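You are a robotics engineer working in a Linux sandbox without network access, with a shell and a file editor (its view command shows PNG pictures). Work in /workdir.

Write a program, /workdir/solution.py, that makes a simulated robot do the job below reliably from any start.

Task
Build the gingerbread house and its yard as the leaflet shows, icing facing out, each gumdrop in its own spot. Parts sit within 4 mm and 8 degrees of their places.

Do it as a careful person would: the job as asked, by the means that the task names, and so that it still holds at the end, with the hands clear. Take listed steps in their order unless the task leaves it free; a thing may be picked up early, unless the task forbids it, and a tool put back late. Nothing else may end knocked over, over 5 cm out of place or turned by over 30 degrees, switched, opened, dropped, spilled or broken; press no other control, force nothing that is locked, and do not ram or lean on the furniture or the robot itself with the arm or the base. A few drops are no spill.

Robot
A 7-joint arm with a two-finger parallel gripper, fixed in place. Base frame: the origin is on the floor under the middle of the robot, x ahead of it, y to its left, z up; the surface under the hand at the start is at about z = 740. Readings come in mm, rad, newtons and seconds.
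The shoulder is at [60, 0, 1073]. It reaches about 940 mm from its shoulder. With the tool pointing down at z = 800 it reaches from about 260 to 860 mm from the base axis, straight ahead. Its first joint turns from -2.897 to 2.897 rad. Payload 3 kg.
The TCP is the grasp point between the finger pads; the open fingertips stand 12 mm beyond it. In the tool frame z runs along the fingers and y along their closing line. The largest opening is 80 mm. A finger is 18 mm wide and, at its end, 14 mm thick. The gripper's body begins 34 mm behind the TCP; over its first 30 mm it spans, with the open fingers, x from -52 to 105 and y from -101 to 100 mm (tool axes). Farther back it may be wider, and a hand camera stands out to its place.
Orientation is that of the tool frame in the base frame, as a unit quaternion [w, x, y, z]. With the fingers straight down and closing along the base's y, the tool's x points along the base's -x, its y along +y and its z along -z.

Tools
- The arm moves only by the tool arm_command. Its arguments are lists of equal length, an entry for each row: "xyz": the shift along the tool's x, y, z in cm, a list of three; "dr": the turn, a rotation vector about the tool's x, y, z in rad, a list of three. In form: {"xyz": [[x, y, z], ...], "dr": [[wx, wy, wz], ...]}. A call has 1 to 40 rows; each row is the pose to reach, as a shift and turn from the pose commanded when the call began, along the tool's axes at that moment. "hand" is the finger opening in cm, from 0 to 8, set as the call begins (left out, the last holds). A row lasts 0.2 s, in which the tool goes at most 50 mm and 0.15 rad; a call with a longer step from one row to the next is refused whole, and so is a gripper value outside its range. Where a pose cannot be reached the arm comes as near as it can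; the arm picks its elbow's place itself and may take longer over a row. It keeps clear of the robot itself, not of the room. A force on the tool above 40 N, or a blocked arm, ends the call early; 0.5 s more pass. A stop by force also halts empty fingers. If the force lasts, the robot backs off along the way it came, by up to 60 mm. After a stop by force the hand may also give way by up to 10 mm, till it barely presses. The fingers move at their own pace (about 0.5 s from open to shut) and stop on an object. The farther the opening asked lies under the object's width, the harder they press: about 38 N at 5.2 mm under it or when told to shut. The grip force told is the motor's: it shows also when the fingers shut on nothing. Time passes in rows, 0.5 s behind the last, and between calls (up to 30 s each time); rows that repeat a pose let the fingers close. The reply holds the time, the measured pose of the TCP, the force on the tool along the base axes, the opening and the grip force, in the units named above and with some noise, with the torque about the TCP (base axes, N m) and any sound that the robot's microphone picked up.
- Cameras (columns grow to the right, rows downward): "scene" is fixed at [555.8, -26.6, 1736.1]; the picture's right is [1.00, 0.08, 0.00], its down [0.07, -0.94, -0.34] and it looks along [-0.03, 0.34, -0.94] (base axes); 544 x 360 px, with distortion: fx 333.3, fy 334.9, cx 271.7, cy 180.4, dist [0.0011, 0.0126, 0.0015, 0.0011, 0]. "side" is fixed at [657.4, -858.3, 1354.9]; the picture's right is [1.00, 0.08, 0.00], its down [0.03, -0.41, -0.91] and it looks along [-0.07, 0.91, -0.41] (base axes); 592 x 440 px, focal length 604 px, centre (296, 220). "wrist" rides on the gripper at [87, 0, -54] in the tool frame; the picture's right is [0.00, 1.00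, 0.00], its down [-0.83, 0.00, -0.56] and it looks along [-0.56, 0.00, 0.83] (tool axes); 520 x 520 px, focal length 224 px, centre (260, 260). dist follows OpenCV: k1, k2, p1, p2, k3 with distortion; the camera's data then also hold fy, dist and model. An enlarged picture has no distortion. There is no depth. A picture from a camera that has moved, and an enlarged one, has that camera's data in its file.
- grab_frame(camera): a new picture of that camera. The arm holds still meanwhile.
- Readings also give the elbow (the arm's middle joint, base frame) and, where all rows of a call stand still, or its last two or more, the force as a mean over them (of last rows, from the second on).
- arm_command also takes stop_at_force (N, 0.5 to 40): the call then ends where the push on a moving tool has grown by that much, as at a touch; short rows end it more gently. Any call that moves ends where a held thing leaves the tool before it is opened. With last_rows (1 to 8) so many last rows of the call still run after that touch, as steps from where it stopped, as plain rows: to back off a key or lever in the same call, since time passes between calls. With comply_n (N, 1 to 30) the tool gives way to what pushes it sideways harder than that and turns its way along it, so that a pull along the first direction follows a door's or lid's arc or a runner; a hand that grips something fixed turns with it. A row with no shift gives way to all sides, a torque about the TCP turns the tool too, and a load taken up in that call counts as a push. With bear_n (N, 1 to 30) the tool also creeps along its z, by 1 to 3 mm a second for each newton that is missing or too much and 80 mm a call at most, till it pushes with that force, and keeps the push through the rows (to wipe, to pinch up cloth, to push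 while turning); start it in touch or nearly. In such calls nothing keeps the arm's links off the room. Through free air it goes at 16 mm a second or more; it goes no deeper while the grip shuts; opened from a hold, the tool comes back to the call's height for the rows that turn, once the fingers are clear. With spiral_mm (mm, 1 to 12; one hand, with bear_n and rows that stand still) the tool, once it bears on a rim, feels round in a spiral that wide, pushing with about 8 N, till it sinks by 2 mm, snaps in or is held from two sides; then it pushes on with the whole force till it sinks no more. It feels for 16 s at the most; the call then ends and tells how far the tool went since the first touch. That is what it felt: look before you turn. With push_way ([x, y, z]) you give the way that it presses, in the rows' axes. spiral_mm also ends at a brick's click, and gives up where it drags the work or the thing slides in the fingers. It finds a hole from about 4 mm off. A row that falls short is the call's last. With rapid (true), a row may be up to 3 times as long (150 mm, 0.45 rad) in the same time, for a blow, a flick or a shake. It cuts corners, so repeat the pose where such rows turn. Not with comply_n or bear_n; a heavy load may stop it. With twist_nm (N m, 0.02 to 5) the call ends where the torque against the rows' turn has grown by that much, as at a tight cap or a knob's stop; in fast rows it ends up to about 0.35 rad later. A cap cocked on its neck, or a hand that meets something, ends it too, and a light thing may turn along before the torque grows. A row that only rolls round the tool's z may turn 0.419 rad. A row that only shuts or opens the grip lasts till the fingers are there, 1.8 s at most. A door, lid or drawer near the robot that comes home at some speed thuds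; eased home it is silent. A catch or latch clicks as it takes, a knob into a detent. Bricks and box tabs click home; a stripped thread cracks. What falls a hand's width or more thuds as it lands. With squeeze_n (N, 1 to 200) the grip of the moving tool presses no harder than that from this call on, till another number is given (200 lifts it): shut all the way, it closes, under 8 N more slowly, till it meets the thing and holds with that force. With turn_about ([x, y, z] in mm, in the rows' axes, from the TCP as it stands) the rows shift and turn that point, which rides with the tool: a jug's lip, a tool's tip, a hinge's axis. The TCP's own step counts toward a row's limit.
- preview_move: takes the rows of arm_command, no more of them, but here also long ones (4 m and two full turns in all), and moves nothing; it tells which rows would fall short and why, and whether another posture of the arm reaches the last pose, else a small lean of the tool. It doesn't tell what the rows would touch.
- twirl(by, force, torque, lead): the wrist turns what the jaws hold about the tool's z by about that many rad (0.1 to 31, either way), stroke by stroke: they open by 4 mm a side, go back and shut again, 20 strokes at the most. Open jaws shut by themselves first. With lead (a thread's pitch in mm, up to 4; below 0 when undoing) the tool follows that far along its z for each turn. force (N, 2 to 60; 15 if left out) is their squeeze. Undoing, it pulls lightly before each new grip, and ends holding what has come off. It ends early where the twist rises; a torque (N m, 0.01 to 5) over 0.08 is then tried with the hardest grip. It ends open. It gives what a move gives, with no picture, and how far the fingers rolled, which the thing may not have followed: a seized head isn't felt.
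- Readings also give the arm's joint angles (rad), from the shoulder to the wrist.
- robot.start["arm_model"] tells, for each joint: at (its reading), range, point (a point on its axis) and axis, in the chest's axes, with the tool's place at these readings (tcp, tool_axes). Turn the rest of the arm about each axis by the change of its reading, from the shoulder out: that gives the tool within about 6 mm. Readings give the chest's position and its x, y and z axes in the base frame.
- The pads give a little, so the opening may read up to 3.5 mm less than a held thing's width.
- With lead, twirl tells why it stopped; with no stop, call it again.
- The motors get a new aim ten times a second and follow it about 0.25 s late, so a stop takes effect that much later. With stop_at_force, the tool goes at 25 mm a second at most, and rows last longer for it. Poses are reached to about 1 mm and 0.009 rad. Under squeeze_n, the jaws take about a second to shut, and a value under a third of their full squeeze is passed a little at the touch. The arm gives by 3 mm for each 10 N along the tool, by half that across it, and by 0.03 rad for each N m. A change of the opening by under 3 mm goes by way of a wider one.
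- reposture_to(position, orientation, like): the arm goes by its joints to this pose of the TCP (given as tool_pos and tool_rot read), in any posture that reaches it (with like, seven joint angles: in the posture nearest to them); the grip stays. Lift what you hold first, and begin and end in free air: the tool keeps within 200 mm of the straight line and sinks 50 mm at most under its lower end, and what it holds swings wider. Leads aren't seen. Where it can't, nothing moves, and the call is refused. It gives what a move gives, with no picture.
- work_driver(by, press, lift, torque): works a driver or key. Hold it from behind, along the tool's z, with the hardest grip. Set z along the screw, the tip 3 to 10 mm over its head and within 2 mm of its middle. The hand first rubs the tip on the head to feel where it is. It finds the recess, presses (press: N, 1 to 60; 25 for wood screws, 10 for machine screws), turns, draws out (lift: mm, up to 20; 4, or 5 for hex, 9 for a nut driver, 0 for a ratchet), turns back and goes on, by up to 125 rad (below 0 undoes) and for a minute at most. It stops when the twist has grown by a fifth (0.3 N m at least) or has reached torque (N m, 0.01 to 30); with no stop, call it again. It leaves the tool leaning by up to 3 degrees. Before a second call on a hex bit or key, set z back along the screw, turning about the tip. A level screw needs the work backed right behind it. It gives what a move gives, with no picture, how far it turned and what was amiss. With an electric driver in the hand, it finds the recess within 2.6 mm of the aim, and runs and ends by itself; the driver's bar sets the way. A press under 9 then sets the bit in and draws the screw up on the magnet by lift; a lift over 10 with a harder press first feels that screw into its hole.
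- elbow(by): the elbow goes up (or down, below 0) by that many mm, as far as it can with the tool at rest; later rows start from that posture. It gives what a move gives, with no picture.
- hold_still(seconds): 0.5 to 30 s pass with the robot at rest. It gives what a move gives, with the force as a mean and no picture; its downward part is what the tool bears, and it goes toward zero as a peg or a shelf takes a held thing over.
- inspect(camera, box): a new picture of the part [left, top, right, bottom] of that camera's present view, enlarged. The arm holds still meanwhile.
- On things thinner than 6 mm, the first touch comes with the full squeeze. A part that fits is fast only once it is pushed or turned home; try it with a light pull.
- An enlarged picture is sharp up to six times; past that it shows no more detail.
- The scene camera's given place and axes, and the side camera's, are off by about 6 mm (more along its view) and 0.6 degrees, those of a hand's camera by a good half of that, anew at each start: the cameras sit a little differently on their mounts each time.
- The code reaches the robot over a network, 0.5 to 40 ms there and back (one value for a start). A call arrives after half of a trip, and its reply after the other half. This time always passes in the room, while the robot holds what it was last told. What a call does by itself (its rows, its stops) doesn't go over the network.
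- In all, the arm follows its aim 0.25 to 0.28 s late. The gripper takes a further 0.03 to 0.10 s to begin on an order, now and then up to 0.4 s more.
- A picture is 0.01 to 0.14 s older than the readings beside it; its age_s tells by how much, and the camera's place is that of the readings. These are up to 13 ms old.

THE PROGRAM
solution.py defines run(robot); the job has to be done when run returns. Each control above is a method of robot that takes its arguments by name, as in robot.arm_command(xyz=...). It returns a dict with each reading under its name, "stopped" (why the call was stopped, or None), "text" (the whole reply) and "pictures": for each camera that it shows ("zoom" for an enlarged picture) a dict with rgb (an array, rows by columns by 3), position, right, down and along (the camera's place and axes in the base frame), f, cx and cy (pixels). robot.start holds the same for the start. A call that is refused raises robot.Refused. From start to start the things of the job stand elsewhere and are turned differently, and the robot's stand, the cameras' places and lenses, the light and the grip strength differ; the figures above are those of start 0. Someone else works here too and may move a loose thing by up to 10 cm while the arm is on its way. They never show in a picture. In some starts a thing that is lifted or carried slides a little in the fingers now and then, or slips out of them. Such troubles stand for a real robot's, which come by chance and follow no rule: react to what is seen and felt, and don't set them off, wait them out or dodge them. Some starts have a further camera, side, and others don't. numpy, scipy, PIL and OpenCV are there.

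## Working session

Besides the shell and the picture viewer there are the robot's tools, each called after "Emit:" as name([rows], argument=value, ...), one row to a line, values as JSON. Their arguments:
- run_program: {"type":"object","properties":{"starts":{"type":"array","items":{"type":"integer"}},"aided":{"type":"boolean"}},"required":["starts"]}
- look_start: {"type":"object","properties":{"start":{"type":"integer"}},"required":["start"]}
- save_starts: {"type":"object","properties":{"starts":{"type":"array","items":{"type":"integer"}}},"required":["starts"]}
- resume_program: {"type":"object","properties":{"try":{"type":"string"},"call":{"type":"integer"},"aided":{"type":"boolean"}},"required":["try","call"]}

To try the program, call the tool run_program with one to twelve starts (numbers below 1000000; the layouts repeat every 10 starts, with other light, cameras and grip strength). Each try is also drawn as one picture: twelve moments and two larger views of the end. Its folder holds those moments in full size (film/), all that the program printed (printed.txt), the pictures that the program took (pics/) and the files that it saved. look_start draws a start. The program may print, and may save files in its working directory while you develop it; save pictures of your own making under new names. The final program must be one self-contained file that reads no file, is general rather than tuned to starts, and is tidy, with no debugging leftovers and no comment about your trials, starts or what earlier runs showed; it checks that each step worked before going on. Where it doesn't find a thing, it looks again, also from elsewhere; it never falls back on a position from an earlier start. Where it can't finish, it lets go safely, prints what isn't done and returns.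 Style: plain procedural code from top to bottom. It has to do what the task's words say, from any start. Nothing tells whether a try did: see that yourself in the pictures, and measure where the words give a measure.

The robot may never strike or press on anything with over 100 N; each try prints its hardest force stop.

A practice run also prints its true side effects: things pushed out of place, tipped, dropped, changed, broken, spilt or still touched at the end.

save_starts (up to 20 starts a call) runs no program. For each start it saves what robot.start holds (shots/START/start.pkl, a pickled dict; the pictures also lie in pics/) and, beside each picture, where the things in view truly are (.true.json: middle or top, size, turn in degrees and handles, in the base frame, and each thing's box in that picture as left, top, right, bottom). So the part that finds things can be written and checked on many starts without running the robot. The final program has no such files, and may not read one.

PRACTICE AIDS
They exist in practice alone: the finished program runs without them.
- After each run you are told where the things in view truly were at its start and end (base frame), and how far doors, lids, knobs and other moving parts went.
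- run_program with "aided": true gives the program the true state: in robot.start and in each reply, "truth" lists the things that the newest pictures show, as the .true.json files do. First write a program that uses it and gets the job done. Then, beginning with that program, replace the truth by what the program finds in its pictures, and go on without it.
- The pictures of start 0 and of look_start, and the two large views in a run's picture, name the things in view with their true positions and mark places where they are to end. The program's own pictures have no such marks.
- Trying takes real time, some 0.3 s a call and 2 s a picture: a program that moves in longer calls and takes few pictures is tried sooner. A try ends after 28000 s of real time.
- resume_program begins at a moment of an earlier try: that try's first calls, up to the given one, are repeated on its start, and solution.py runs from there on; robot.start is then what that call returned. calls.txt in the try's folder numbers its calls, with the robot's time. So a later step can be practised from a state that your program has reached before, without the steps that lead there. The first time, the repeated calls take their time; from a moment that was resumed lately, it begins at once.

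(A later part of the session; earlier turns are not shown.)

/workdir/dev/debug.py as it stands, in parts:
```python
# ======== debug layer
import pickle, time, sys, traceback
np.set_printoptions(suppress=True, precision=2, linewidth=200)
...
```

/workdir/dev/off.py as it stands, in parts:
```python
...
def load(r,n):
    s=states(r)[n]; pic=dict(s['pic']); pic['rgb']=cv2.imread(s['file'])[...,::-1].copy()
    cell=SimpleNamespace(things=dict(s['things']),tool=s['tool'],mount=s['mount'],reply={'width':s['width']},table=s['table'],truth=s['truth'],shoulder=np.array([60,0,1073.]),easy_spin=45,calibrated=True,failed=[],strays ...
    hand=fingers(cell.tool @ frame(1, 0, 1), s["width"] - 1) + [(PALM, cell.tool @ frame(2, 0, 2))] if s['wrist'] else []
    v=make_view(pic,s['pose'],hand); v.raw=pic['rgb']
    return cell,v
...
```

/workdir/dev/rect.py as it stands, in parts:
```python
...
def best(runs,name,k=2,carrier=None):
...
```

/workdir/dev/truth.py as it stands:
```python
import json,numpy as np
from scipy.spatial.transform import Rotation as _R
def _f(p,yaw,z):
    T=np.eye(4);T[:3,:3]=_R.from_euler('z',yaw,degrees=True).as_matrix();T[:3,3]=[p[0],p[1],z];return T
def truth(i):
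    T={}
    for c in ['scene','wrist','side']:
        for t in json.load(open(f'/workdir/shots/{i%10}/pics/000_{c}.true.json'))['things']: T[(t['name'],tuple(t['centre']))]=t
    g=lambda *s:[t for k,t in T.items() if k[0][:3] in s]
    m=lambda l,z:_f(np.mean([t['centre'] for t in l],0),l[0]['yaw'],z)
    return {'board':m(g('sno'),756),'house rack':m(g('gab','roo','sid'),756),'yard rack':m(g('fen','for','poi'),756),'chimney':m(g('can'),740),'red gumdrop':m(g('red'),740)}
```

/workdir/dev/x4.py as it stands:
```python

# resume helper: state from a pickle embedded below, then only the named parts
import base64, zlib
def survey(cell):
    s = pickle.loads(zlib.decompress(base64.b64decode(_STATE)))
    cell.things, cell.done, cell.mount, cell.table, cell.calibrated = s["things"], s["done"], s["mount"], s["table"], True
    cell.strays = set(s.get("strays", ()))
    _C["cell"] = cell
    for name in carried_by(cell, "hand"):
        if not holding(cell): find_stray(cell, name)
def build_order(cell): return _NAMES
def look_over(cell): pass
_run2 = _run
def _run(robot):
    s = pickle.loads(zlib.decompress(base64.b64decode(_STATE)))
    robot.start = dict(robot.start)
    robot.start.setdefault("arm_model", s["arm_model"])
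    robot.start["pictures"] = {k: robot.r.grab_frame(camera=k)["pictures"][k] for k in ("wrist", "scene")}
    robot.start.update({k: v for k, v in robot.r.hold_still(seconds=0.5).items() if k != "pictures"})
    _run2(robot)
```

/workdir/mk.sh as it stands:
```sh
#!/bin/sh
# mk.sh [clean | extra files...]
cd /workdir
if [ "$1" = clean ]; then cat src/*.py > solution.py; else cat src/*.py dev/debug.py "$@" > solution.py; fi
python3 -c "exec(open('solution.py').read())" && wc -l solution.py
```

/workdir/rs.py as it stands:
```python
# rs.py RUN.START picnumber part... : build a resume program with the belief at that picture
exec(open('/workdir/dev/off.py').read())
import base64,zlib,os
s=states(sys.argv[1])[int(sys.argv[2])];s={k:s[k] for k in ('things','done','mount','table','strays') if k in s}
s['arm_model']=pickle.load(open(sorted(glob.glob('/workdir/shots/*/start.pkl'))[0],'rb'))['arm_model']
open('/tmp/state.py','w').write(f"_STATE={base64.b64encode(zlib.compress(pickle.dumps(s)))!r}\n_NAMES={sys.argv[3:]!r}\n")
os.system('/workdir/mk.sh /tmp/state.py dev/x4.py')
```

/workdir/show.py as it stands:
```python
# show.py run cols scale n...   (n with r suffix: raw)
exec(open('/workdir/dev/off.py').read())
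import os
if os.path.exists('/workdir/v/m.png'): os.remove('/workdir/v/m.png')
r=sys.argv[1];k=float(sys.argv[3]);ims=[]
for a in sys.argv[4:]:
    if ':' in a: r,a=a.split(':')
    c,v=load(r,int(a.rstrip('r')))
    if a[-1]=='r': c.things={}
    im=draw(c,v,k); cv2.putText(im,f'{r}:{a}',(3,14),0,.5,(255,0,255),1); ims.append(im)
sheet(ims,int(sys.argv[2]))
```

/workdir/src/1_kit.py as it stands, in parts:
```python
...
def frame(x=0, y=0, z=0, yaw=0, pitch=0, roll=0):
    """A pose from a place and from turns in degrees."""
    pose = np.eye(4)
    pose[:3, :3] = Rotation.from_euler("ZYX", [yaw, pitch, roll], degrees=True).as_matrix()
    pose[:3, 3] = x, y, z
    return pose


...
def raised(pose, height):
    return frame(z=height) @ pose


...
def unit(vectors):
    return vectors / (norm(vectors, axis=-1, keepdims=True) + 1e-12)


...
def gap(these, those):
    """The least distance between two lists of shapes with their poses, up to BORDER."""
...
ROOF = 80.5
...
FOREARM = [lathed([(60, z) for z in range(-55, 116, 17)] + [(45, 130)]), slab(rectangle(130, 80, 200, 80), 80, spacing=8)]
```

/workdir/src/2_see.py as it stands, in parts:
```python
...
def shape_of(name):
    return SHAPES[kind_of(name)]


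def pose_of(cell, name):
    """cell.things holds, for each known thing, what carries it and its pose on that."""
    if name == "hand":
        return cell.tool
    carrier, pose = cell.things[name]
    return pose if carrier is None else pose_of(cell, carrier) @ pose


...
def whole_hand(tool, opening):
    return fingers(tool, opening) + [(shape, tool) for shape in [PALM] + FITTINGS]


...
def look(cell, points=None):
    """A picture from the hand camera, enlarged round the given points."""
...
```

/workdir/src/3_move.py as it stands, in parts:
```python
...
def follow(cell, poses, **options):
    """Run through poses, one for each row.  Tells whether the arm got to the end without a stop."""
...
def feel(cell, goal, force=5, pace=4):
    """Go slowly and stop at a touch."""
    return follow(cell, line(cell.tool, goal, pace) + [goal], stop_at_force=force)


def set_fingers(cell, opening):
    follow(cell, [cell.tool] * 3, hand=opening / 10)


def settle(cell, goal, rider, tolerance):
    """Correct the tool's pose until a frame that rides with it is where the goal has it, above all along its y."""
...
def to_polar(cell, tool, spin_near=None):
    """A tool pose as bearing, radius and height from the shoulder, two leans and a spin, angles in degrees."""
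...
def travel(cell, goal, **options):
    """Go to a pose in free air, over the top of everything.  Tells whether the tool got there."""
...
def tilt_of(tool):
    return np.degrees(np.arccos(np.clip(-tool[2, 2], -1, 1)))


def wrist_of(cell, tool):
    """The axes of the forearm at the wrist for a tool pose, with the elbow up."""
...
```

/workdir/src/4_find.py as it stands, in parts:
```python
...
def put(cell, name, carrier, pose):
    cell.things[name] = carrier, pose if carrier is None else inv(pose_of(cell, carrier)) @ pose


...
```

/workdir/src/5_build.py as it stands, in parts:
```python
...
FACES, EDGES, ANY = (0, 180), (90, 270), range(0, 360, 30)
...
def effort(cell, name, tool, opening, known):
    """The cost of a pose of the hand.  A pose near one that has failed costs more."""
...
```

Emit:
run_program(starts=[20,21,24,25], aided=true)

```text
start 20: the program ran to its end; ended at 3627 s after 2695 calls; force stops 1, the hardest at 40 N; side effects: none; picture: runs/020_start20/film.png
truly, at the start (base frame, mm): snow board middle [526.0, 258.0, 748.0], turned -45.0 degrees; side wall cookie middle [306.0, 403.0, 778.0], turned -42.0 degrees; gable cookie middle [429.0, 540.0, 803.0], turned -42.0 degrees; roof cookie middle [367.0, 471.0, 786.0], turned -42.0 degrees; fence cookie middle [731.0, 181.0, 766.0], turned -50.0 degrees; peppermint stick middle [809.0, 181.0, 776.0], turned -50.0 degrees; side wall cookie middle [337.0, 437.0, 778.0], turned -42.0 degrees; gable cookie middle [460.0, 574.0, 803.0], turned -42.0 degrees; roof cookie middle [398.0, 506.0, 786.0], turned -42.0 degrees; fence cookie middle [788.0, 112.0, 766.0], turned -50.0 degrees; peppermint stick middle [841.0, 143.0, 776.0], turned -50.0 degrees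; door cookie middle [774.0, 224.0, 773.0], turned -50.0 degrees; forked tree cookie middle [823.0, 258.0, 783.0], turned -50.0 degrees; pointed tree cookie middle [881.0, 189.0, 790.0], turned -50.0 degrees; candy chimney middle [651.0, -42.0, 760.0], turned 79.0 degrees; red gumdrop middle [550.0, 46.0, 751.0], turned 13.0 degrees
truly, at the end (base frame, mm): snow board middle [526.0, 259.0, 748.0], turned -45.0 degrees; side wall cookie middle [296.0, 411.0, 759.0], turned -130.0 degrees; gable cookie middle [497.0, 273.0, 803.0], turned -45.0 degrees; roof cookie middle [342.0, 442.0, 767.0], turned -45.0 degrees; fence cookie middle [405.0, 259.0, 766.0], turned -45.0 degrees; peppermint stick middle [449.0, 269.0, 776.0], turned -46.0 degrees; side wall cookie middle [316.0, 387.0, 766.0], turned -29.0 degrees; gable cookie middle [561.0, 337.0, 803.0], turned 135.0 degrees; roof cookie middle [425.0, 535.0, 759.0], turned -42.0 degrees; fence cookie middle [482.0, 180.0, 766.0], turned -45.0 degrees; peppermint stick middle [493.0, 225.0, 776.0], turned 79.0 degrees; door cookie middle [747.0, 218.0, 759.0], turned -62.0 degrees; forked tree cookie middle [587.0, 197.0, 783.0], turned -45.0 degrees; pointed tree cookie middle [832.0, 178.0, 759.0], turned -59.0 degrees; candy chimney middle [553.0, 153.0, 776.0], turned -46.0 degrees; red gumdrop middle [408.0, 310.0, 761.0], turned 41.0 degrees
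solution.py:1558: UserWarning: Gimbal lock detected. Setting third angle to zero since it is not possible to uniquely determine all angles.
  _p("<" + name, _short(r), *([cell.reply["joint angles"]] if name == "travel" else []),
solution.py:1553: UserWarning: Gimbal lock detected. Setting third angle to zero since it is not possible to uniquely determine all angles.
  _p(">" + name, *[_short(x) for x in a if name != "seat"]); _C["depth"] += 1
FAIL 228 the left wall does not go in
FAIL 651 the right wall does not go in
FAIL 705 the door could not be picked up
FAIL 854 the left roof could not be picked up
FAIL 875 the right roof could not be picked up
FAIL 2428 the chimney could not be set in its place
FAIL 2474 the pointed tree could not be picked up
The house and its yard are built.
real 4551 cpu 1001

start 21: the program ran to its end; ended at 1330 s after 753 calls; force stops 0; side effects: none; picture: runs/020_start21/film.png
truly, at the start (base frame, mm): snow board middle [258.0, 452.0, 748.0], turned 101.0 degrees; side wall cookie middle [-13.0, 429.0, 778.0], turned -11.0 degrees; gable cookie middle [23.0, 609.0, 803.0], turned -11.0 degrees; roof cookie middle [5.0, 519.0, 786.0], turned -11.0 degrees; fence cookie middle [459.0, 470.0, 766.0], turned 3.0 degrees; peppermint stick middle [506.0, 532.0, 776.0], turned 3.0 degrees; side wall cookie middle [-4.0, 474.0, 778.0], turned -11.0 degrees; gable cookie middle [32.0, 654.0, 803.0], turned -11.0 degrees; roof cookie middle [14.0, 564.0, 786.0], turned -11.0 degrees; fence cookie middle [549.0, 475.0, 766.0], turned 3.0 degrees; peppermint stick middle [556.0, 535.0, 776.0], turned 3.0 degrees; door cookie middle [451.0, 529.0, 773.0], turned 3.0 degrees; forked tree cookie middle [453.0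, 589.0, 783.0], turned 3.0 degrees; pointed tree cookie middle [543.0, 594.0, 790.0], turned 3.0 degrees; candy chimney middle [458.0, 658.0, 760.0], turned -47.0 degrees; red gumdrop middle [679.0, 479.0, 751.0], turned -51.0 degrees
truly, at the end (base frame, mm): snow board middle [258.0, 451.0, 748.0], turned 101.0 degrees; side wall cookie middle [238.0, 371.0, 778.0], turned 11.0 degrees; gable cookie middle [274.0, 423.0, 803.0], turned 100.0 degrees; roof cookie middle [224.0, 446.0, 833.0], turned -170.0 degrees; fence cookie middle [359.0, 383.0, 766.0], turned 101.0 degrees; peppermint stick middle [315.0, 400.0, 776.0], turned 41.0 degrees; side wall cookie middle [221.0, 459.0, 778.0], turned -170.0 degrees; gable cookie middle [185.0, 407.0, 803.0], turned -79.0 degrees; roof cookie middle [235.0, 384.0, 833.0], turned 10.0 degrees; fence cookie middle [338.0, 491.0, 766.0], turned 101.0 degrees; peppermint stick middle [304.0, 461.0, 776.0], turned 71.0 degrees; door cookie middle [284.0, 425.0, 773.0], turned 101.0 degrees; forked tree cookie middle [455.0, 554.0, 759.0], turned 3.0 degrees; pointed tree cookie middle [241.0, 538.0, 800.0], turned -169.0 degrees; candy chimney middle [230.0, 415.0, 877.0], turned -80.0 degrees; red gumdrop middle [327.0, 344.0, 761.0], turned 81.0 degrees
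FAIL 568 the forked tree could not be picked up
The house and its yard are built.
real 1137 cpu 313

start 24: the program ran to its end; ended at 1457 s after 775 calls; force stops 0; side effects: none; picture: runs/020_start24/film.png
truly, at the start (base frame, mm): snow board middle [503.0, 248.0, 748.0], turned 61.0 degrees; side wall cookie middle [182.0, 315.0, 778.0], turned -47.0 degrees; gable cookie middle [317.0, 441.0, 803.0], turned -47.0 degrees; roof cookie middle [249.0, 378.0, 786.0], turned -47.0 degrees; fence cookie middle [549.0, -1.0, 766.0], turned -54.0 degrees; peppermint stick middle [627.0, -5.0, 776.0], turned -54.0 degrees; side wall cookie middle [216.0, 346.0, 778.0], turned -47.0 degrees; gable cookie middle [350.0, 472.0, 803.0], turned -47.0 degrees; roof cookie middle [283.0, 409.0, 786.0], turned -47.0 degrees; fence cookie middle [602.0, -73.0, 766.0], turned -54.0 degrees; peppermint stick middle [656.0, -46.0, 776.0], turned -54.0 degrees; door cookie middle [594.0, 39.0, 773.0], turned -54.0 degrees; forked tree cookie middle [645.0, 70.0, 783.0], turned -54.0 degrees; pointed tree cookie middle [699.0, -2.0, 790.0], turned -54.0 degrees; candy chimney middle [515.0, -103.0, 760.0], turned 130.0 degrees; red gumdrop middle [796.0, -215.0, 751.0], turned 31.0 degrees
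truly, at the end (base frame, mm): snow board middle [504.0, 248.0, 748.0], turned 61.0 degrees; side wall cookie middle [437.0, 200.0, 778.0], turned -29.0 degrees; gable cookie middle [498.0, 217.0, 803.0], turned 61.0 degrees; roof cookie middle [218.0, 347.0, 759.0], turned -43.0 degrees; fence cookie middle [539.0, 133.0, 766.0], turned 61.0 degrees; peppermint stick middle [516.0, 172.0, 776.0], turned 107.0 degrees; side wall cookie middle [480.0, 278.0, 778.0], turned 151.0 degrees; gable cookie middle [419.0, 261.0, 803.0], turned -118.0 degrees; roof cookie middle [443.0, 211.0, 833.0], turned -29.0 degrees; fence cookie middle [591.0, 229.0, 766.0], turned 62.0 degrees; peppermint stick middle [545.0, 227.0, 776.0], turned -43.0 degrees; door cookie middle [609.0, 68.0, 759.0], turned -35.0 degrees; forked tree cookie middle [546.0, 326.0, 783.0], turned 61.0 degrees; pointed tree cookie middle [546.0, 326.0, 800.0], turned -29.0 degrees; candy chimney middle [465.0, 252.0, 772.0], turned -120.0 degrees; red gumdrop middle [489.0, 122.0, 761.0], turned 158.0 degrees
FAIL 256 the door could not be picked up
FAIL 469 the right roof could not be picked up
FAIL 544 the chimney could not be picked up
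The house and its yard are built.
real 1191 cpu 349

start 25: the program ran to its end; ended at 1256 s after 713 calls; force stops 0; side effects: none; picture: runs/020_start25/film.png
truly, at the start (base frame, mm): snow board middle [506.0, 257.0, 748.0], turned -46.0 degrees; side wall cookie middle [253.0, 366.0, 778.0], turned -46.0 degrees; gable cookie middle [385.0, 495.0, 803.0], turned -46.0 degrees; roof cookie middle [319.0, 431.0, 786.0], turned -46.0 degrees; fence cookie middle [654.0, 86.0, 766.0], turned -48.0 degrees; peppermint stick middle [732.0, 89.0, 776.0], turned -48.0 degrees; side wall cookie middle [286.0, 399.0, 778.0], turned -46.0 degrees; gable cookie middle [418.0, 527.0, 803.0], turned -46.0 degrees; roof cookie middle [352.0, 463.0, 786.0], turned -46.0 degrees; fence cookie middle [714.0, 19.0, 766.0], turned -48.0 degrees; peppermint stick middle [766.0, 52.0, 776.0], turned -48.0 degrees; door cookie middle [695.0, 130.0, 773.0], turned -48.0 degrees; forked tree cookie middle [743.0, 166.0, 783.0], turned -48.0 degrees; pointed tree cookie middle [804.0, 99.0, 790.0], turned -48.0 degrees; candy chimney middle [601.0, -118.0, 760.0], turned -150.0 degrees; red gumdrop middle [300.0, 207.0, 751.0], turned 5.0 degrees
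truly, at the end (base frame, mm): snow board middle [506.0, 257.0, 748.0], turned -46.0 degrees; side wall cookie middle [480.0, 336.0, 778.0], turned -136.0 degrees; gable cookie middle [478.0, 272.0, 803.0], turned -46.0 degrees; roof cookie middle [533.0, 280.0, 833.0], turned 44.0 degrees; fence cookie middle [385.0, 259.0, 766.0], turned 133.0 degrees; peppermint stick middle [430.0, 269.0, 776.0], turned 13.0 degrees; side wall cookie middle [541.0, 271.0, 778.0], turned 44.0 degrees; gable cookie middle [543.0, 334.0, 803.0], turned 134.0 degrees; roof cookie middle [489.0, 326.0, 833.0], turned -136.0 degrees; fence cookie middle [461.0, 179.0, 766.0], turned -46.0 degrees; peppermint stick middle [472.0, 224.0, 776.0], turned 13.0 degrees; door cookie middle [470.0, 265.0, 773.0], turned -47.0 degrees; forked tree cookie middle [567.0, 193.0, 783.0], turned -47.0 degrees; pointed tree cookie middle [566.0, 193.0, 800.0], turned 43.0 degrees; candy chimney middle [511.0, 303.0, 877.0], turned -46.0 degrees; red gumdrop middle [389.0, 310.0, 761.0], turned 108.0 degrees
The house and its yard are built.
real 977 cpu 215
```

```bash
cd /workdir && cat > rc.py <<'E'
# recoveries summary
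import sys,glob,re
for d in sorted(glob.glob(f'/workdir/runs/{int(sys.argv[1]):03d}_*')):
    o='';cur=None;print('==',d.split('start')[1])
    for l in list(open(d+'/log.txt'))+['0 >pick end']:
        l=re.sub(' +',' ',l).strip();n=l.split()[0]
        if '>pick' in l:
            nm=l.split('>pick ')[1]
            if nm!=cur:
                if 'loc' in o or 'FAIL' in o: print(cur,o[:330])
                cur=nm;o=n
        if '<locate' in l:
            v=l.split('<locate ')[1].strip('[] ').split()
            o+=' loc'+('None' if len(v)<6 else f'({float(v[4]):.0f},{float(v[5]):.0f})')
        if '>place' in l: o+=f" {n}:{'F' if l.endswith('True') else 'n'}{l.split('cost ')[1].split('.')[0]}"
        if '<seat False' in l: o+='!'
        if '<verify False' in l: o+=' verF'
        if '<travel False' in l: o+=' trvF'
        if 'FAIL' in l: o+=' FAIL'
        if 'STOP' in l and 'changed by' not in l: o+=' HIT'
E
python3 rc.py 20
```

```text
== 20
back gable 36 HIT 44:F0 loc(-0,-0) 60:F0
front gable 74 85:F0 loc(1,34) 100:F8
left wall 118 129:F1 loc(1,107) 152:n77 175:n60 HIT trvF! FAIL
right wall 233 244:F2 loc(1,90) 259:n88!!!!!!! FAIL
door 657 668:F16 loc(-10,-93) locNone loc(-26,-92) FAIL
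purple gumdrop 706 717:F4 loc(-0,0) 733:F4
red gumdrop 791 802:F0 loc(-0,-0) 820:F0
left roof 834 845:F0 loc(-0,-90) FAIL
right roof 855 866:F0 loc(-0,78) FAIL
chimney 876 887:F0 loc(0,-90) 902:F23!!! 1128:F0!!! 1338:F0!!! 1558:F0!!! 1771:F2!!! 1990:F2!!! 2217:F2!!! FAIL
pointed tree 2452 2463:F14 loc(-1,90) FAIL
right fence 2632 2640:F3 loc(12,-0)
== 21
back gable 36 47:F0 loc(-0,-0) 64:F0
front gable 82 94:F0 loc(-0,-0) 111:F0
door 183 195:F5 loc(-0,-0) 215:F5!
green gumdrop 341 352:F4 loc(-1,-0) 368:F4
yellow gumdrop 383 395:F3 loc(-0,0) 413:F3
chimney 489 501:F3 loc(14,-74) 518:n20 536:F8
forked tree 548 559:F0 loc(0,90) FAIL
pointed tree 569 580:F1 loc(0,-105) 595:n31 614:F15
right fence 701 712:F3 loc(11,2) 727:F3
== 24
front gable 68 82:F0 loc(-0,-90) 98:F27
left wall 118 129:F6 loc(-0,-0) 148:F6
right wall 176 188:F1 loc(0,0) 205:F1
door 229 242:F5 loc(4,-95) FAIL
purple gumdrop 257 270:F3 loc(-1,0) 289:F3
red gumdrop 354 367:F1 loc(-1,-0) 385:F2
left roof 402 414:F0 loc(5,-0) 433:F0
right roof 447 460:F0 loc(0,90) FAIL
chimney 470 484:F0 loc(0,-0) 503:F0 verF locNone loc(2,-133) FAIL
forked tree 545 557:F0 loc(-0,0) 575:F0
left stick 615 626:F0 loc(-89,180) 642:F7
right stick 660 674:F0 loc(-88,-180) 692:F7
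== 25
back gable 36 48:F0 loc(-7,0) 64:F0
left wall 107 119:F1 loc(-0,-0) 137:F1
right wall 155 166:F3 loc(0,-0) 186:F3
door 211 224:F12 loc(0,0) 243:F12
purple gumdrop 271 283:F4 loc(-1,0) 300:F4
left roof 390 401:F0 loc(-5,0) 416:F0
pointed tree 494 506:F1 loc(-2,-104) 524:n30 542:F17
left fence 637 649:F3 loc(-0,92) 667:F58
```

```bash
cd /workdir && python3 lg.py 20.20 166 200 | grep -v 'fit wall 1' | cut -c1-190| head -60; echo ......; python3 lg.py 20.20 252 275 | grep -v 'fit wall 1' | cut -c1-170 | head -50
```

```text
166 . 6 [554.2 140.4 771.6] F [-0.5 -1.0 0.3] w 50.4 {s2.5} STOP 6 T[0.5 0.8 0. ] 90 
167 . 3 [554.2 140.4 771.6] F [-0.4 0.1 0.6] w 59.6 {h6.0} T[0.5 -0.2 0. ] 90 
168 . 6 [554.1 140.6 821.0] F [0.3 -0.6 0.1] w 59.6
169 fit board 4 [0.16 0.11 0.02] share 0.9 
169 >pick left wall
169 <choose None
170 <choose left wall cost 60.7 grip [-15.8 12.5 22. 40. -0. 90. ] house rack 180.0 False
171 . 25 [570.1 175.0 833.0] F [0.2 -0.5 0.0] w 76.6 {h7.7}
172 . 2 [570.0 175.5 814.2] F [0.9 0.2 0.0] w 76.6
173 . 12 [569.7 175.3 771.1] F [-0.5 0.3 2.1] w 76.6 {s5}
173 <settle True [-0.41 -0.03 0.86 0.09 0.24 0.08] n=0
174 . 3 [569.6 175.2 771.2] F [-0.2 0.1 -0.2] w 62.4 {h0.0} 
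175 . 10 [569.2 175.5 831.3] F [0.3 0.2 -0.5] w 62.4 T[-0.3 0.4 0.4] 90
175 >place left wall 
176 INHAND [-0.1 -0.11 -0.04 -0.15 -0.07 -0.08] best share 0.96 fits 2
177 . 26 [456.9 561.3 846.0] F [-0.2 0.1 0.0] w 62.4 T[0.5 -0.3 -0. ] 90
179 fit house rack 4 [-0. 0. -0.] share 0.0 
180 . 2 [457.0 561.2 848.1] F [0.5 -0.1 -0.8] w 62.4 T[0.6 -0.3 0.1] 90
180 >seek_again house rack
180 >confirm house rack [383.3 488.2 756.1 -42.2 0. 0. ]
181 . 14 [344.8 430.6 1028.4] F [-0.7 -1.2 -0.2] w 62.4 T[0.1 -0.6 -0.4] 90 
182 fit house rack 4 [-3.98 -4.05 -2.24] share 0.85 
182 fit house rack 4 [3.95 3.23 -2.17] share 0.82 
182 <confirm True
183 <choose left wall cost 46.6 grip [-15.5 11.6 22.1 40.3 -0.1 90.2] house rack 180.0 False
184 . 15 [454.1 561.8 857.7] F [0.1 -0.1 1.0] w 62.4 STOP  15: the force on the tool passed its limit at 40 N (the readings are from after the stop); the T[0.5 -0.7 -0.4] 90 [stops so far: 1
184 <travel False [1.489 0.803 -0.675 2.054 -0.506 -0.471 0.904] [-6.95 1.11 -7.75 -0.48 3.26 0.22]
185 . 2 [455.0 561.8 858.1] F [-0.8 -0.9 -0.1] w 62.4 T[-0.1 -0.7 -0.4] 90  [stops so far: 1 the hardest at 40 N]
186 <choose left wall cost 48.6 grip [-15.5 11.6 22.1 40.3 -0.1 90.2] house rack 180.0 False
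187 . 17 [456.4 562.3 848.1] F [0.1 -0.1 -0.1] w 62.5 T[-0.4 -1.3 0.3] 90 [stops so far: 1 the hardest at 40 N]
189 fit house rack 4 [-0.01 1.32 -0.79] share 0.41 
190 . 2 [456.3 562.1 847.6] F [0.4 -0.5 0.3] w 62.5 T[0.1 -0.8 -0.3] 90  [stops so far: 1 the hardest at 40 N]
190 >seek_again house rack
190 >confirm house rack [382.9 488.7 756.1 -42.2 0. 0. ]
191 . 8 [454.2 562.3 1030.0] F [-0.2 0.3 -0.4] w 62.5 T[-0.1 -1.6 0. ] 90 [stops so far: 1 the hardest at 40 N]
192 . reposture_to [456.1 562.0 1030.1] F [-1.1 -0.3 -1.5] w 62.5 {'position': [456.2999999999999 562.1 1030.1109062279133] 'orientation': [5.68503457180709e-17 -0.37149087980168444 0.928436
193 . 8 [344.5 429.5 1030.4] F [0.1 0.3 -0.5] w 62.5 T[-0. -2. -0.2] 90  [stops so far: 1 the hardest at 40 N]
194 fit house rack 4 [-4.25 -4.1 -2.14] share 0.83 
194 fit house rack 4 [4.23 3.28 -2.1 ] share 0.81 
194 <confirm True
195 <choose left wall cost 50.6 grip [-15.5 11.6 22.1 40.3 -0.1 90.2] house rack 180.0 False
196 . 15 [455.4 563.3 846.8] F [0.9 0.3 0.2] w 62.5 T[0.3 -1.4 0.2] 90 [stops so far: 1 the hardest at 40 N]
198 fit house rack 4 [-0. 0. -0.] share 0.0 
199 . 2 [455.3 563.2 848.0] F [1.1 -0.2 0.4] w 62.5 T[0.5 -1.5 0.2] 90 [stops so far: 1 the hardest at 40 N]
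199 >seek_again house rack
199 >confirm house rack [382.8 489.1 756.1 -42.1 0. 0. ]
200 . 14 [343.3 429.8 1028.7] F [-0.4 0.0 -0.8] w 62.5 T[0.7 -1.8 0.4] 90  [stops so far: 1 the hardest at 40 N]
......
252 . 16 [376.9 499.0 1029.9] F [-0.7 1.5 -0.3] w 40.0 {h4}  [stops so far: 1 the hardest at 40 N]
253 fit house rack 3 [-0.12 -0.03 -0.1 ] share 0.81 
253 >locate right wall _ _ _
253 <locate [334.7 434.9 765.6 -41.6 1.1 89.5]
253 <find_stray False
253 >pick right wall
253 <choose None
254 <choose right wall cost 88.6 grip [-0. 10.8 -13. 90. 80. 180. ] board 180.0 False
255 . 11 [342.5 444.6 836.6] F [0.0 -0.2 -0.4] w 65.8 {h6.6} [stops so far: 1 the hardest at 40 N]
256 . 2 [343.0 445.1 818.6] F [0.3 0.1 -0.1] w 65.8 [stops so far: 1 the hardest at 40 N]
257 . 12 [343.2 445.1 777.1] F [0.5 0.1 -0.2] w 65.8 {s5} [stops so far: 1 the hardest at 40 N]
257 <settle True [0.32 -0.37 -0.49 -0.02 0.16 -0.26] n=0
258 . 3 [343.1 445.1 777.0] F [-0.1 0.5 -0.2] w 50.9 {h0.0}  [stops so far: 1 the hardest at 40 N]
259 . 10 [344.1 445.4 836.9] F [-0.7 -0.4 0.8] w 50.9 T[0.1 0.5 -0.2] 90 [stops so far: 1 the hardest at 40 N]
259 >place right wall 
260 INHAND [-1.5 -0.18 -0.87 0.19 -0.06 -0.25] best share 0.79 fits 88
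261 . 39 [524.0 150.0 816.0] F [1.4 -0.8 1.4] w 50.9 T[0.4 2.5 -1.6] 85 [stops so far: 1 the hardest at 40 N]
262 INHAND [1.3 0.07 0.11 -0.11 -3.24 0.21] best share 0.77 fits 110
263 fit board 3 [0.11 0.68 -0.23] share 0.73 
264 . 8 [524.8 152.8 789.5] F [-0.3 -0.3 -0.9] w 50.9 {s5} T[-0.5 14.4 -3.5] 60 [stops so far: 1 the hardest at 40 N]
265 INHAND [1.76 0.05 6.34 -0.25 -31.89 0.32] best share 0.88 fits 137
266 fit board 3 [-0.41 -0.5 0.25] share 0.72 
266 <seat False
267 . 5 [524.4 153.3 812.8] F [0.7 0.0 -0.5] w 50.9 T[-0.2 0.3 0.3] 60 [stops so far: 1 the hardest at 40 N]
268 <choose right wall cost 91.3 grip [0.1 13.8 -7.8 90.4 44.6 -179.5] board 90.0 False
269 . 29 [530.7 204.6 817.8] F [-0.5 -0.1 -0.6] w 50.9 T[0.9 -0.1 -0.2] 92 [stops so far: 1 the hardest at 40 N]
270 INHAND [0.01 -0.06 0.05 -0.07 0. -0.08] best share 0.86 fits 3
271 fit board 3 [0.37 -0.22 -0.18] share 0.87 
272 . 8 [531.0 204.4 816.8] F [1.0 -0.5 0.5] w 50.9 {s5} STOP 2 T[0.1 -0.1 0.1] 91 [stops so far: 1 the hardest at 40 N] 
273 INHAND [-0.03 -0.06 -0.01 -0.05 -0. -0.11] best share 0.86 fits 3
274 fit board 3 [0.1 -0.19 0.18] share 0.85 
275 . 11 [531.2 204.3 816.3] F [0.3 -0.7 1.4] w 50.9 {s5} STOP 2 T[0. 0.4 -0.1] 91 [stops so far: 1 the hardest at 40 N] 
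275 <settle False [26.2 0.48 -27.55 -0.41 -0.19 -0.17] n=0
```

```bash
cd /workdir && cat > /tmp/t.py <<'E'
exec(open('/workdir/dev/off.py').read())
for n in (178,188,273):
    c,v=load('20.20',n)
    for dz in (0,12,30):
        T=raised(c.tool,dz);o=[]
        for i,(sh,po) in enumerate(whole_hand(T,60)+[(s,wrist_of(c,T)) for s in FOREARM]):
            for nm in c.things:
                g=gap([(sh,po)],[(shape_of(nm),pose_of(c,nm))])
                if g<15 and c.things[nm][0]!='hand': o.append((i,nm,round(g)))
        print(n,dz,o,round(tilt_of(T)),to_polar(c,T))
E
python3 /tmp/t.py; python3 show.py 20.20 3 0.8 179 189 274; ls runs/020_start20/film; grep -E '^ *(269|177|184|187) .*<travel' runs/020_start20/log.txt;  grep -E '^ *(184|272) ' runs/020_start20/calls.txt
```

```text
178 0 [(4, 'left roof', 9), (4, 'right roof', 5)] 50 [  54.74  687.45 -227.     -8.37  -48.99  -11.13]
178 12 [(4, 'left roof', 10), (4, 'right roof', 5)] 50 [  54.74  687.45 -215.     -8.37  -48.99  -11.13]
178 30 [(4, 'right roof', 13)] 50 [  54.74  687.45 -197.     -8.37  -48.99  -11.13]
188 0 [(4, 'left roof', 9), (4, 'right roof', 5)] 50 [  54.82  687.98 -224.9    -8.78  -49.09  -11.41]
188 12 [(4, 'left roof', 10), (4, 'right roof', 5)] 50 [  54.82  687.98 -212.9    -8.78  -49.09  -11.41]
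188 30 [(4, 'right roof', 15)] 50 [  54.82  687.98 -194.9    -8.78  -49.09  -11.41]
273 0 [(0, 'front gable', 2)] 45 [  23.46  513.44 -256.2    43.11   15.07  -74.52]
273 12 [(0, 'front gable', 9)] 45 [  23.46  513.44 -244.2    43.11   15.07  -74.52]
273 30 [] 45 [  23.46  513.44 -226.2    43.11   15.07  -74.52]
00_0s.png
01_54s.png
02_157s.png
03_282s.png
04_571s.png
05_902s.png
06_1283s.png
07_1585s.png
08_2160s.png
09_2656s.png
10_3443s.png
11_3627s.png
 177   <travel True [1.52, 0.873, -0.689, 2.058, -0.358, -0.548, 0.827] [ 0.89 -0.76  1.1   0.06  0.17  0.21]
 184   <travel False [1.489, 0.803, -0.675, 2.054, -0.506, -0.471, 0.904] [-6.95  1.11 -7.75 -0.48  3.26  0.22]
 187   <travel True [1.599, 0.929, -0.806, 2.04, -0.466, -0.571, 1.002] [-0.87 -0.25 -0.07  0.2   0.02  0.09]
 269   <travel True [0.202, 0.565, 0.009, 2.002, 0.698, 1.176, 0.52] [-1.11  0.18 -0.46 -0.2  -0.11  0.21]
184 384.8 s arm_command
272 578.2 s arm_command
```

View /workdir/v/m.png

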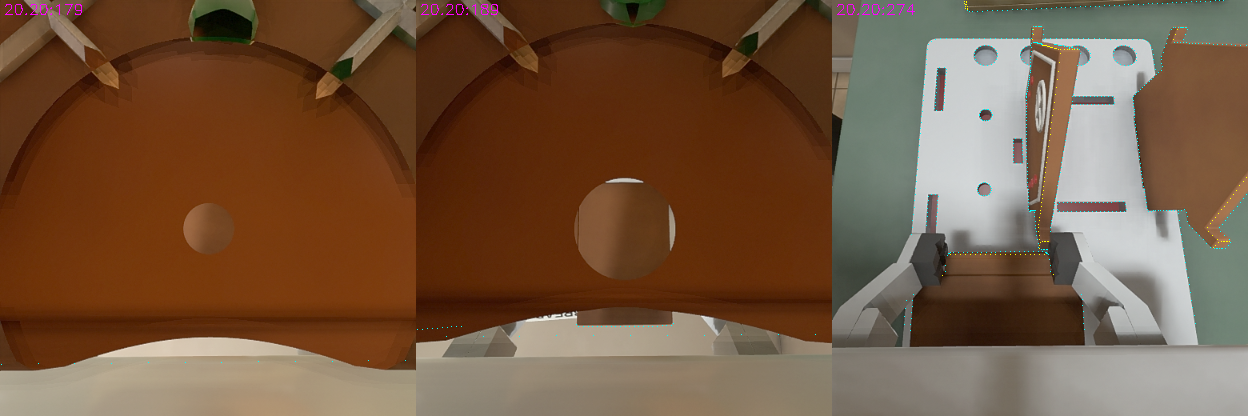

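```bash
cd /workdir && grep -E '^ *4(6[0-9]|70) .*(PIC|locate)' runs/020_start24/log.txt | cut -c1-120; grep -E '^ *47[0-9] .*(PIC)' runs/020_start24/log.txt | cut -c1-120; sed -n 466,472p runs/020_start24/calls.txt
cat > dev/x6.py <<'E'

def install(cell, name):
    pose = pose_of(cell, name); best = []
    for x, z in ((58.75, 0), (-58.75, 0), (58.75, ROOF), (-58.75, ROOF)):
        b = unit(np.array([-np.sign(x), 0, -np.sign(z - 40)])); p = np.array([x, 0, z]) + 22 * b
        for yaw in EDGES:
            for lean in (90, -90):
                g = frame(*p, pitch=np.degrees(np.arctan2(b[0], b[2]))) @ frame(yaw=yaw, pitch=lean, roll=180) @ frame(z=-9.4)
                best.append((effort(cell, name, pose @ g, 78, {}), g))
    c, g = min(best, key=lambda v: v[0]); goal = pose @ g; print(c)
    travel(cell, raised(goal, 60), hand=7.8); feel(cell, goal); settle(cell, goal, np.eye(4), 0.7)
    put(cell, name, "hand", pose); look(cell)
    for w in (58,):
        set_fingers(cell, w); look(cell)
    follow(cell, [raised(cell.tool, h) for h in (2, 4, 7, 10, 14, 20, 20)]); look(cell)
    feel(cell, goal); set_fingers(cell, 0); look(cell)
    follow(cell, [raised(cell.tool, h) for h in (2, 4, 7, 10, 14, 20, 20)]); look(cell)
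E

```

```text
 461   PIC wrist f 370.0
 463   PIC wrist f 456.5
 465   PIC wrist f 454.9
 467   PIC wrist f 454.3
 469   PIC wrist f 456.1
 469   >locate right roof _ _ _
 469   <locate [245.3 375.6 759.4 -43.3   0.4  90. ]
 474   PIC wrist f 896.4
466 837.0 s arm_command
467 837.0 s inspect
468 840.6 s arm_command
469 840.6 s inspect
470 850.5 s arm_command
471 851.8 s preview_move
472 860.3 s arm_command
```

```bash
cd /workdir && sed -i "s#os.system('/workdir/mk.sh /tmp/state.py dev/x4.py')#os.system('/workdir/mk.sh /tmp/state.py dev/x4.py '+os.environ.get('X',''))#" rs.py && sed -i 's/^import pickle, time, sys, traceback/import pickle, time, sys, traceback, warnings\nwarnings.simplefilter("ignore")/' dev/debug.py && X=dev/x6.py python3 rs.py 20.24 474 "right roof"
```

```text
1625 solution.py
```

Emit:
resume_program(try="020_start24", call=469, aided=true)

```text
start 24: the program ran to its end; ended at 862 s after 16 calls; force stops 0; side effects: none; picture: runs/021_start24/film.png
truly, at the start (base frame, mm): snow board middle [503.0, 248.0, 748.0], turned 61.0 degrees; side wall cookie middle [182.0, 315.0, 778.0], turned -47.0 degrees; gable cookie middle [317.0, 441.0, 803.0], turned -47.0 degrees; roof cookie middle [249.0, 378.0, 786.0], turned -47.0 degrees; fence cookie middle [549.0, -1.0, 766.0], turned -54.0 degrees; peppermint stick middle [627.0, -5.0, 776.0], turned -54.0 degrees; side wall cookie middle [216.0, 346.0, 778.0], turned -47.0 degrees; gable cookie middle [350.0, 472.0, 803.0], turned -47.0 degrees; roof cookie middle [283.0, 409.0, 786.0], turned -47.0 degrees; fence cookie middle [602.0, -73.0, 766.0], turned -54.0 degrees; peppermint stick middle [656.0, -46.0, 776.0], turned -54.0 degrees; door cookie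 middle [594.0, 39.0, 773.0], turned -54.0 degrees; forked tree cookie middle [645.0, 70.0, 783.0], turned -54.0 degrees; pointed tree cookie middle [699.0, -2.0, 790.0], turned -54.0 degrees; candy chimney middle [515.0, -103.0, 760.0], turned 130.0 degrees; red gumdrop middle [796.0, -215.0, 751.0], turned 31.0 degrees
truly, at the end (base frame, mm): snow board middle [503.0, 248.0, 748.0], turned 61.0 degrees; side wall cookie middle [437.0, 200.0, 778.0], turned -29.0 degrees; gable cookie middle [498.0, 217.0, 803.0], turned 61.0 degrees; roof cookie middle [224.0, 314.0, 759.0], turned -38.0 degrees; fence cookie middle [549.0, -1.0, 766.0], turned -54.0 degrees; peppermint stick middle [627.0, -5.0, 776.0], turned -54.0 degrees; side wall cookie middle [480.0, 278.0, 778.0], turned 151.0 degrees; gable cookie middle [419.0, 261.0, 803.0], turned -118.0 degrees; roof cookie middle [443.0, 211.0, 833.0], turned -29.0 degrees; fence cookie middle [602.0, -73.0, 766.0], turned -54.0 degrees; peppermint stick middle [656.0, -46.0, 776.0], turned -54.0 degrees; door cookie middle [609.0, 69.0, 759.0], turned -35.0 degrees; forked tree cookie middle [645.0, 70.0, 783.0], turned -54.0 degrees; pointed tree cookie middle [699.0, -2.0, 790.0], turned -54.0 degrees; candy chimney middle [515.0, -103.0, 760.0], turned 130.0 degrees; red gumdrop middle [489.0, 122.0, 761.0], turned 158.0 degrees
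2.6867084177329517
The house and its yard are built.
real 17 cpu 0
```

```bash
cd /workdir && python3 lg.py 21 0 40 all | cut -c1-150; python3 show.py 21 4 0.7 $(grep PIC runs/021*/log.txt | awk '{print $1"r"}' | head -4)
```

```text
1 . 30 [203.6 392.7 827.3] F [-0.2 -0.6 0.7] w 78.0 {h7.8}
1 <travel True [1.267 0.157 -0.042 2.663 0.031 0.325 -0.407] [1.16 -0.38 1.56 -0.16 -0. -0.07]
2 . 16 [201.9 394.4 769.1] F [-0.1 0.0 -0.3] w 78.0 {s5}
3 . 2 [203.9 393.6 769.1] F [0.1 0.8 -0.1] w 78.0 {s5}
3 <settle True [0.27 -0.71 -0.24 0.08 -0.08 -0.07] n=0
5 . 3 [203.9 393.6 769.1] F [-0.2 -0.1 0.2] w 58.0 {h5.8} T[3.1 -0.5 4.3] 90 
7 . 7 [203.1 394.3 789.4] F [0.9 0.2 0.3] w 58.0 T[4.2 -20.8 4.3] 90
9 . 7 [203.7 394.4 768.3] F [0.6 0.7 0.3] w 58.0 {s5} T[3.8 0.3 4.7] 90
10 . 3 [203.7 394.4 768.4] F [0.0 -0.5 0.6] w 0.0 {h0.0} T[27.4 0.2 19.6] 90 
12 . 7 [203.6 394.3 788.5] F [-0.3 0.2 0.0] w 0.0 T[27.4 -19.9 19.5] 90
```

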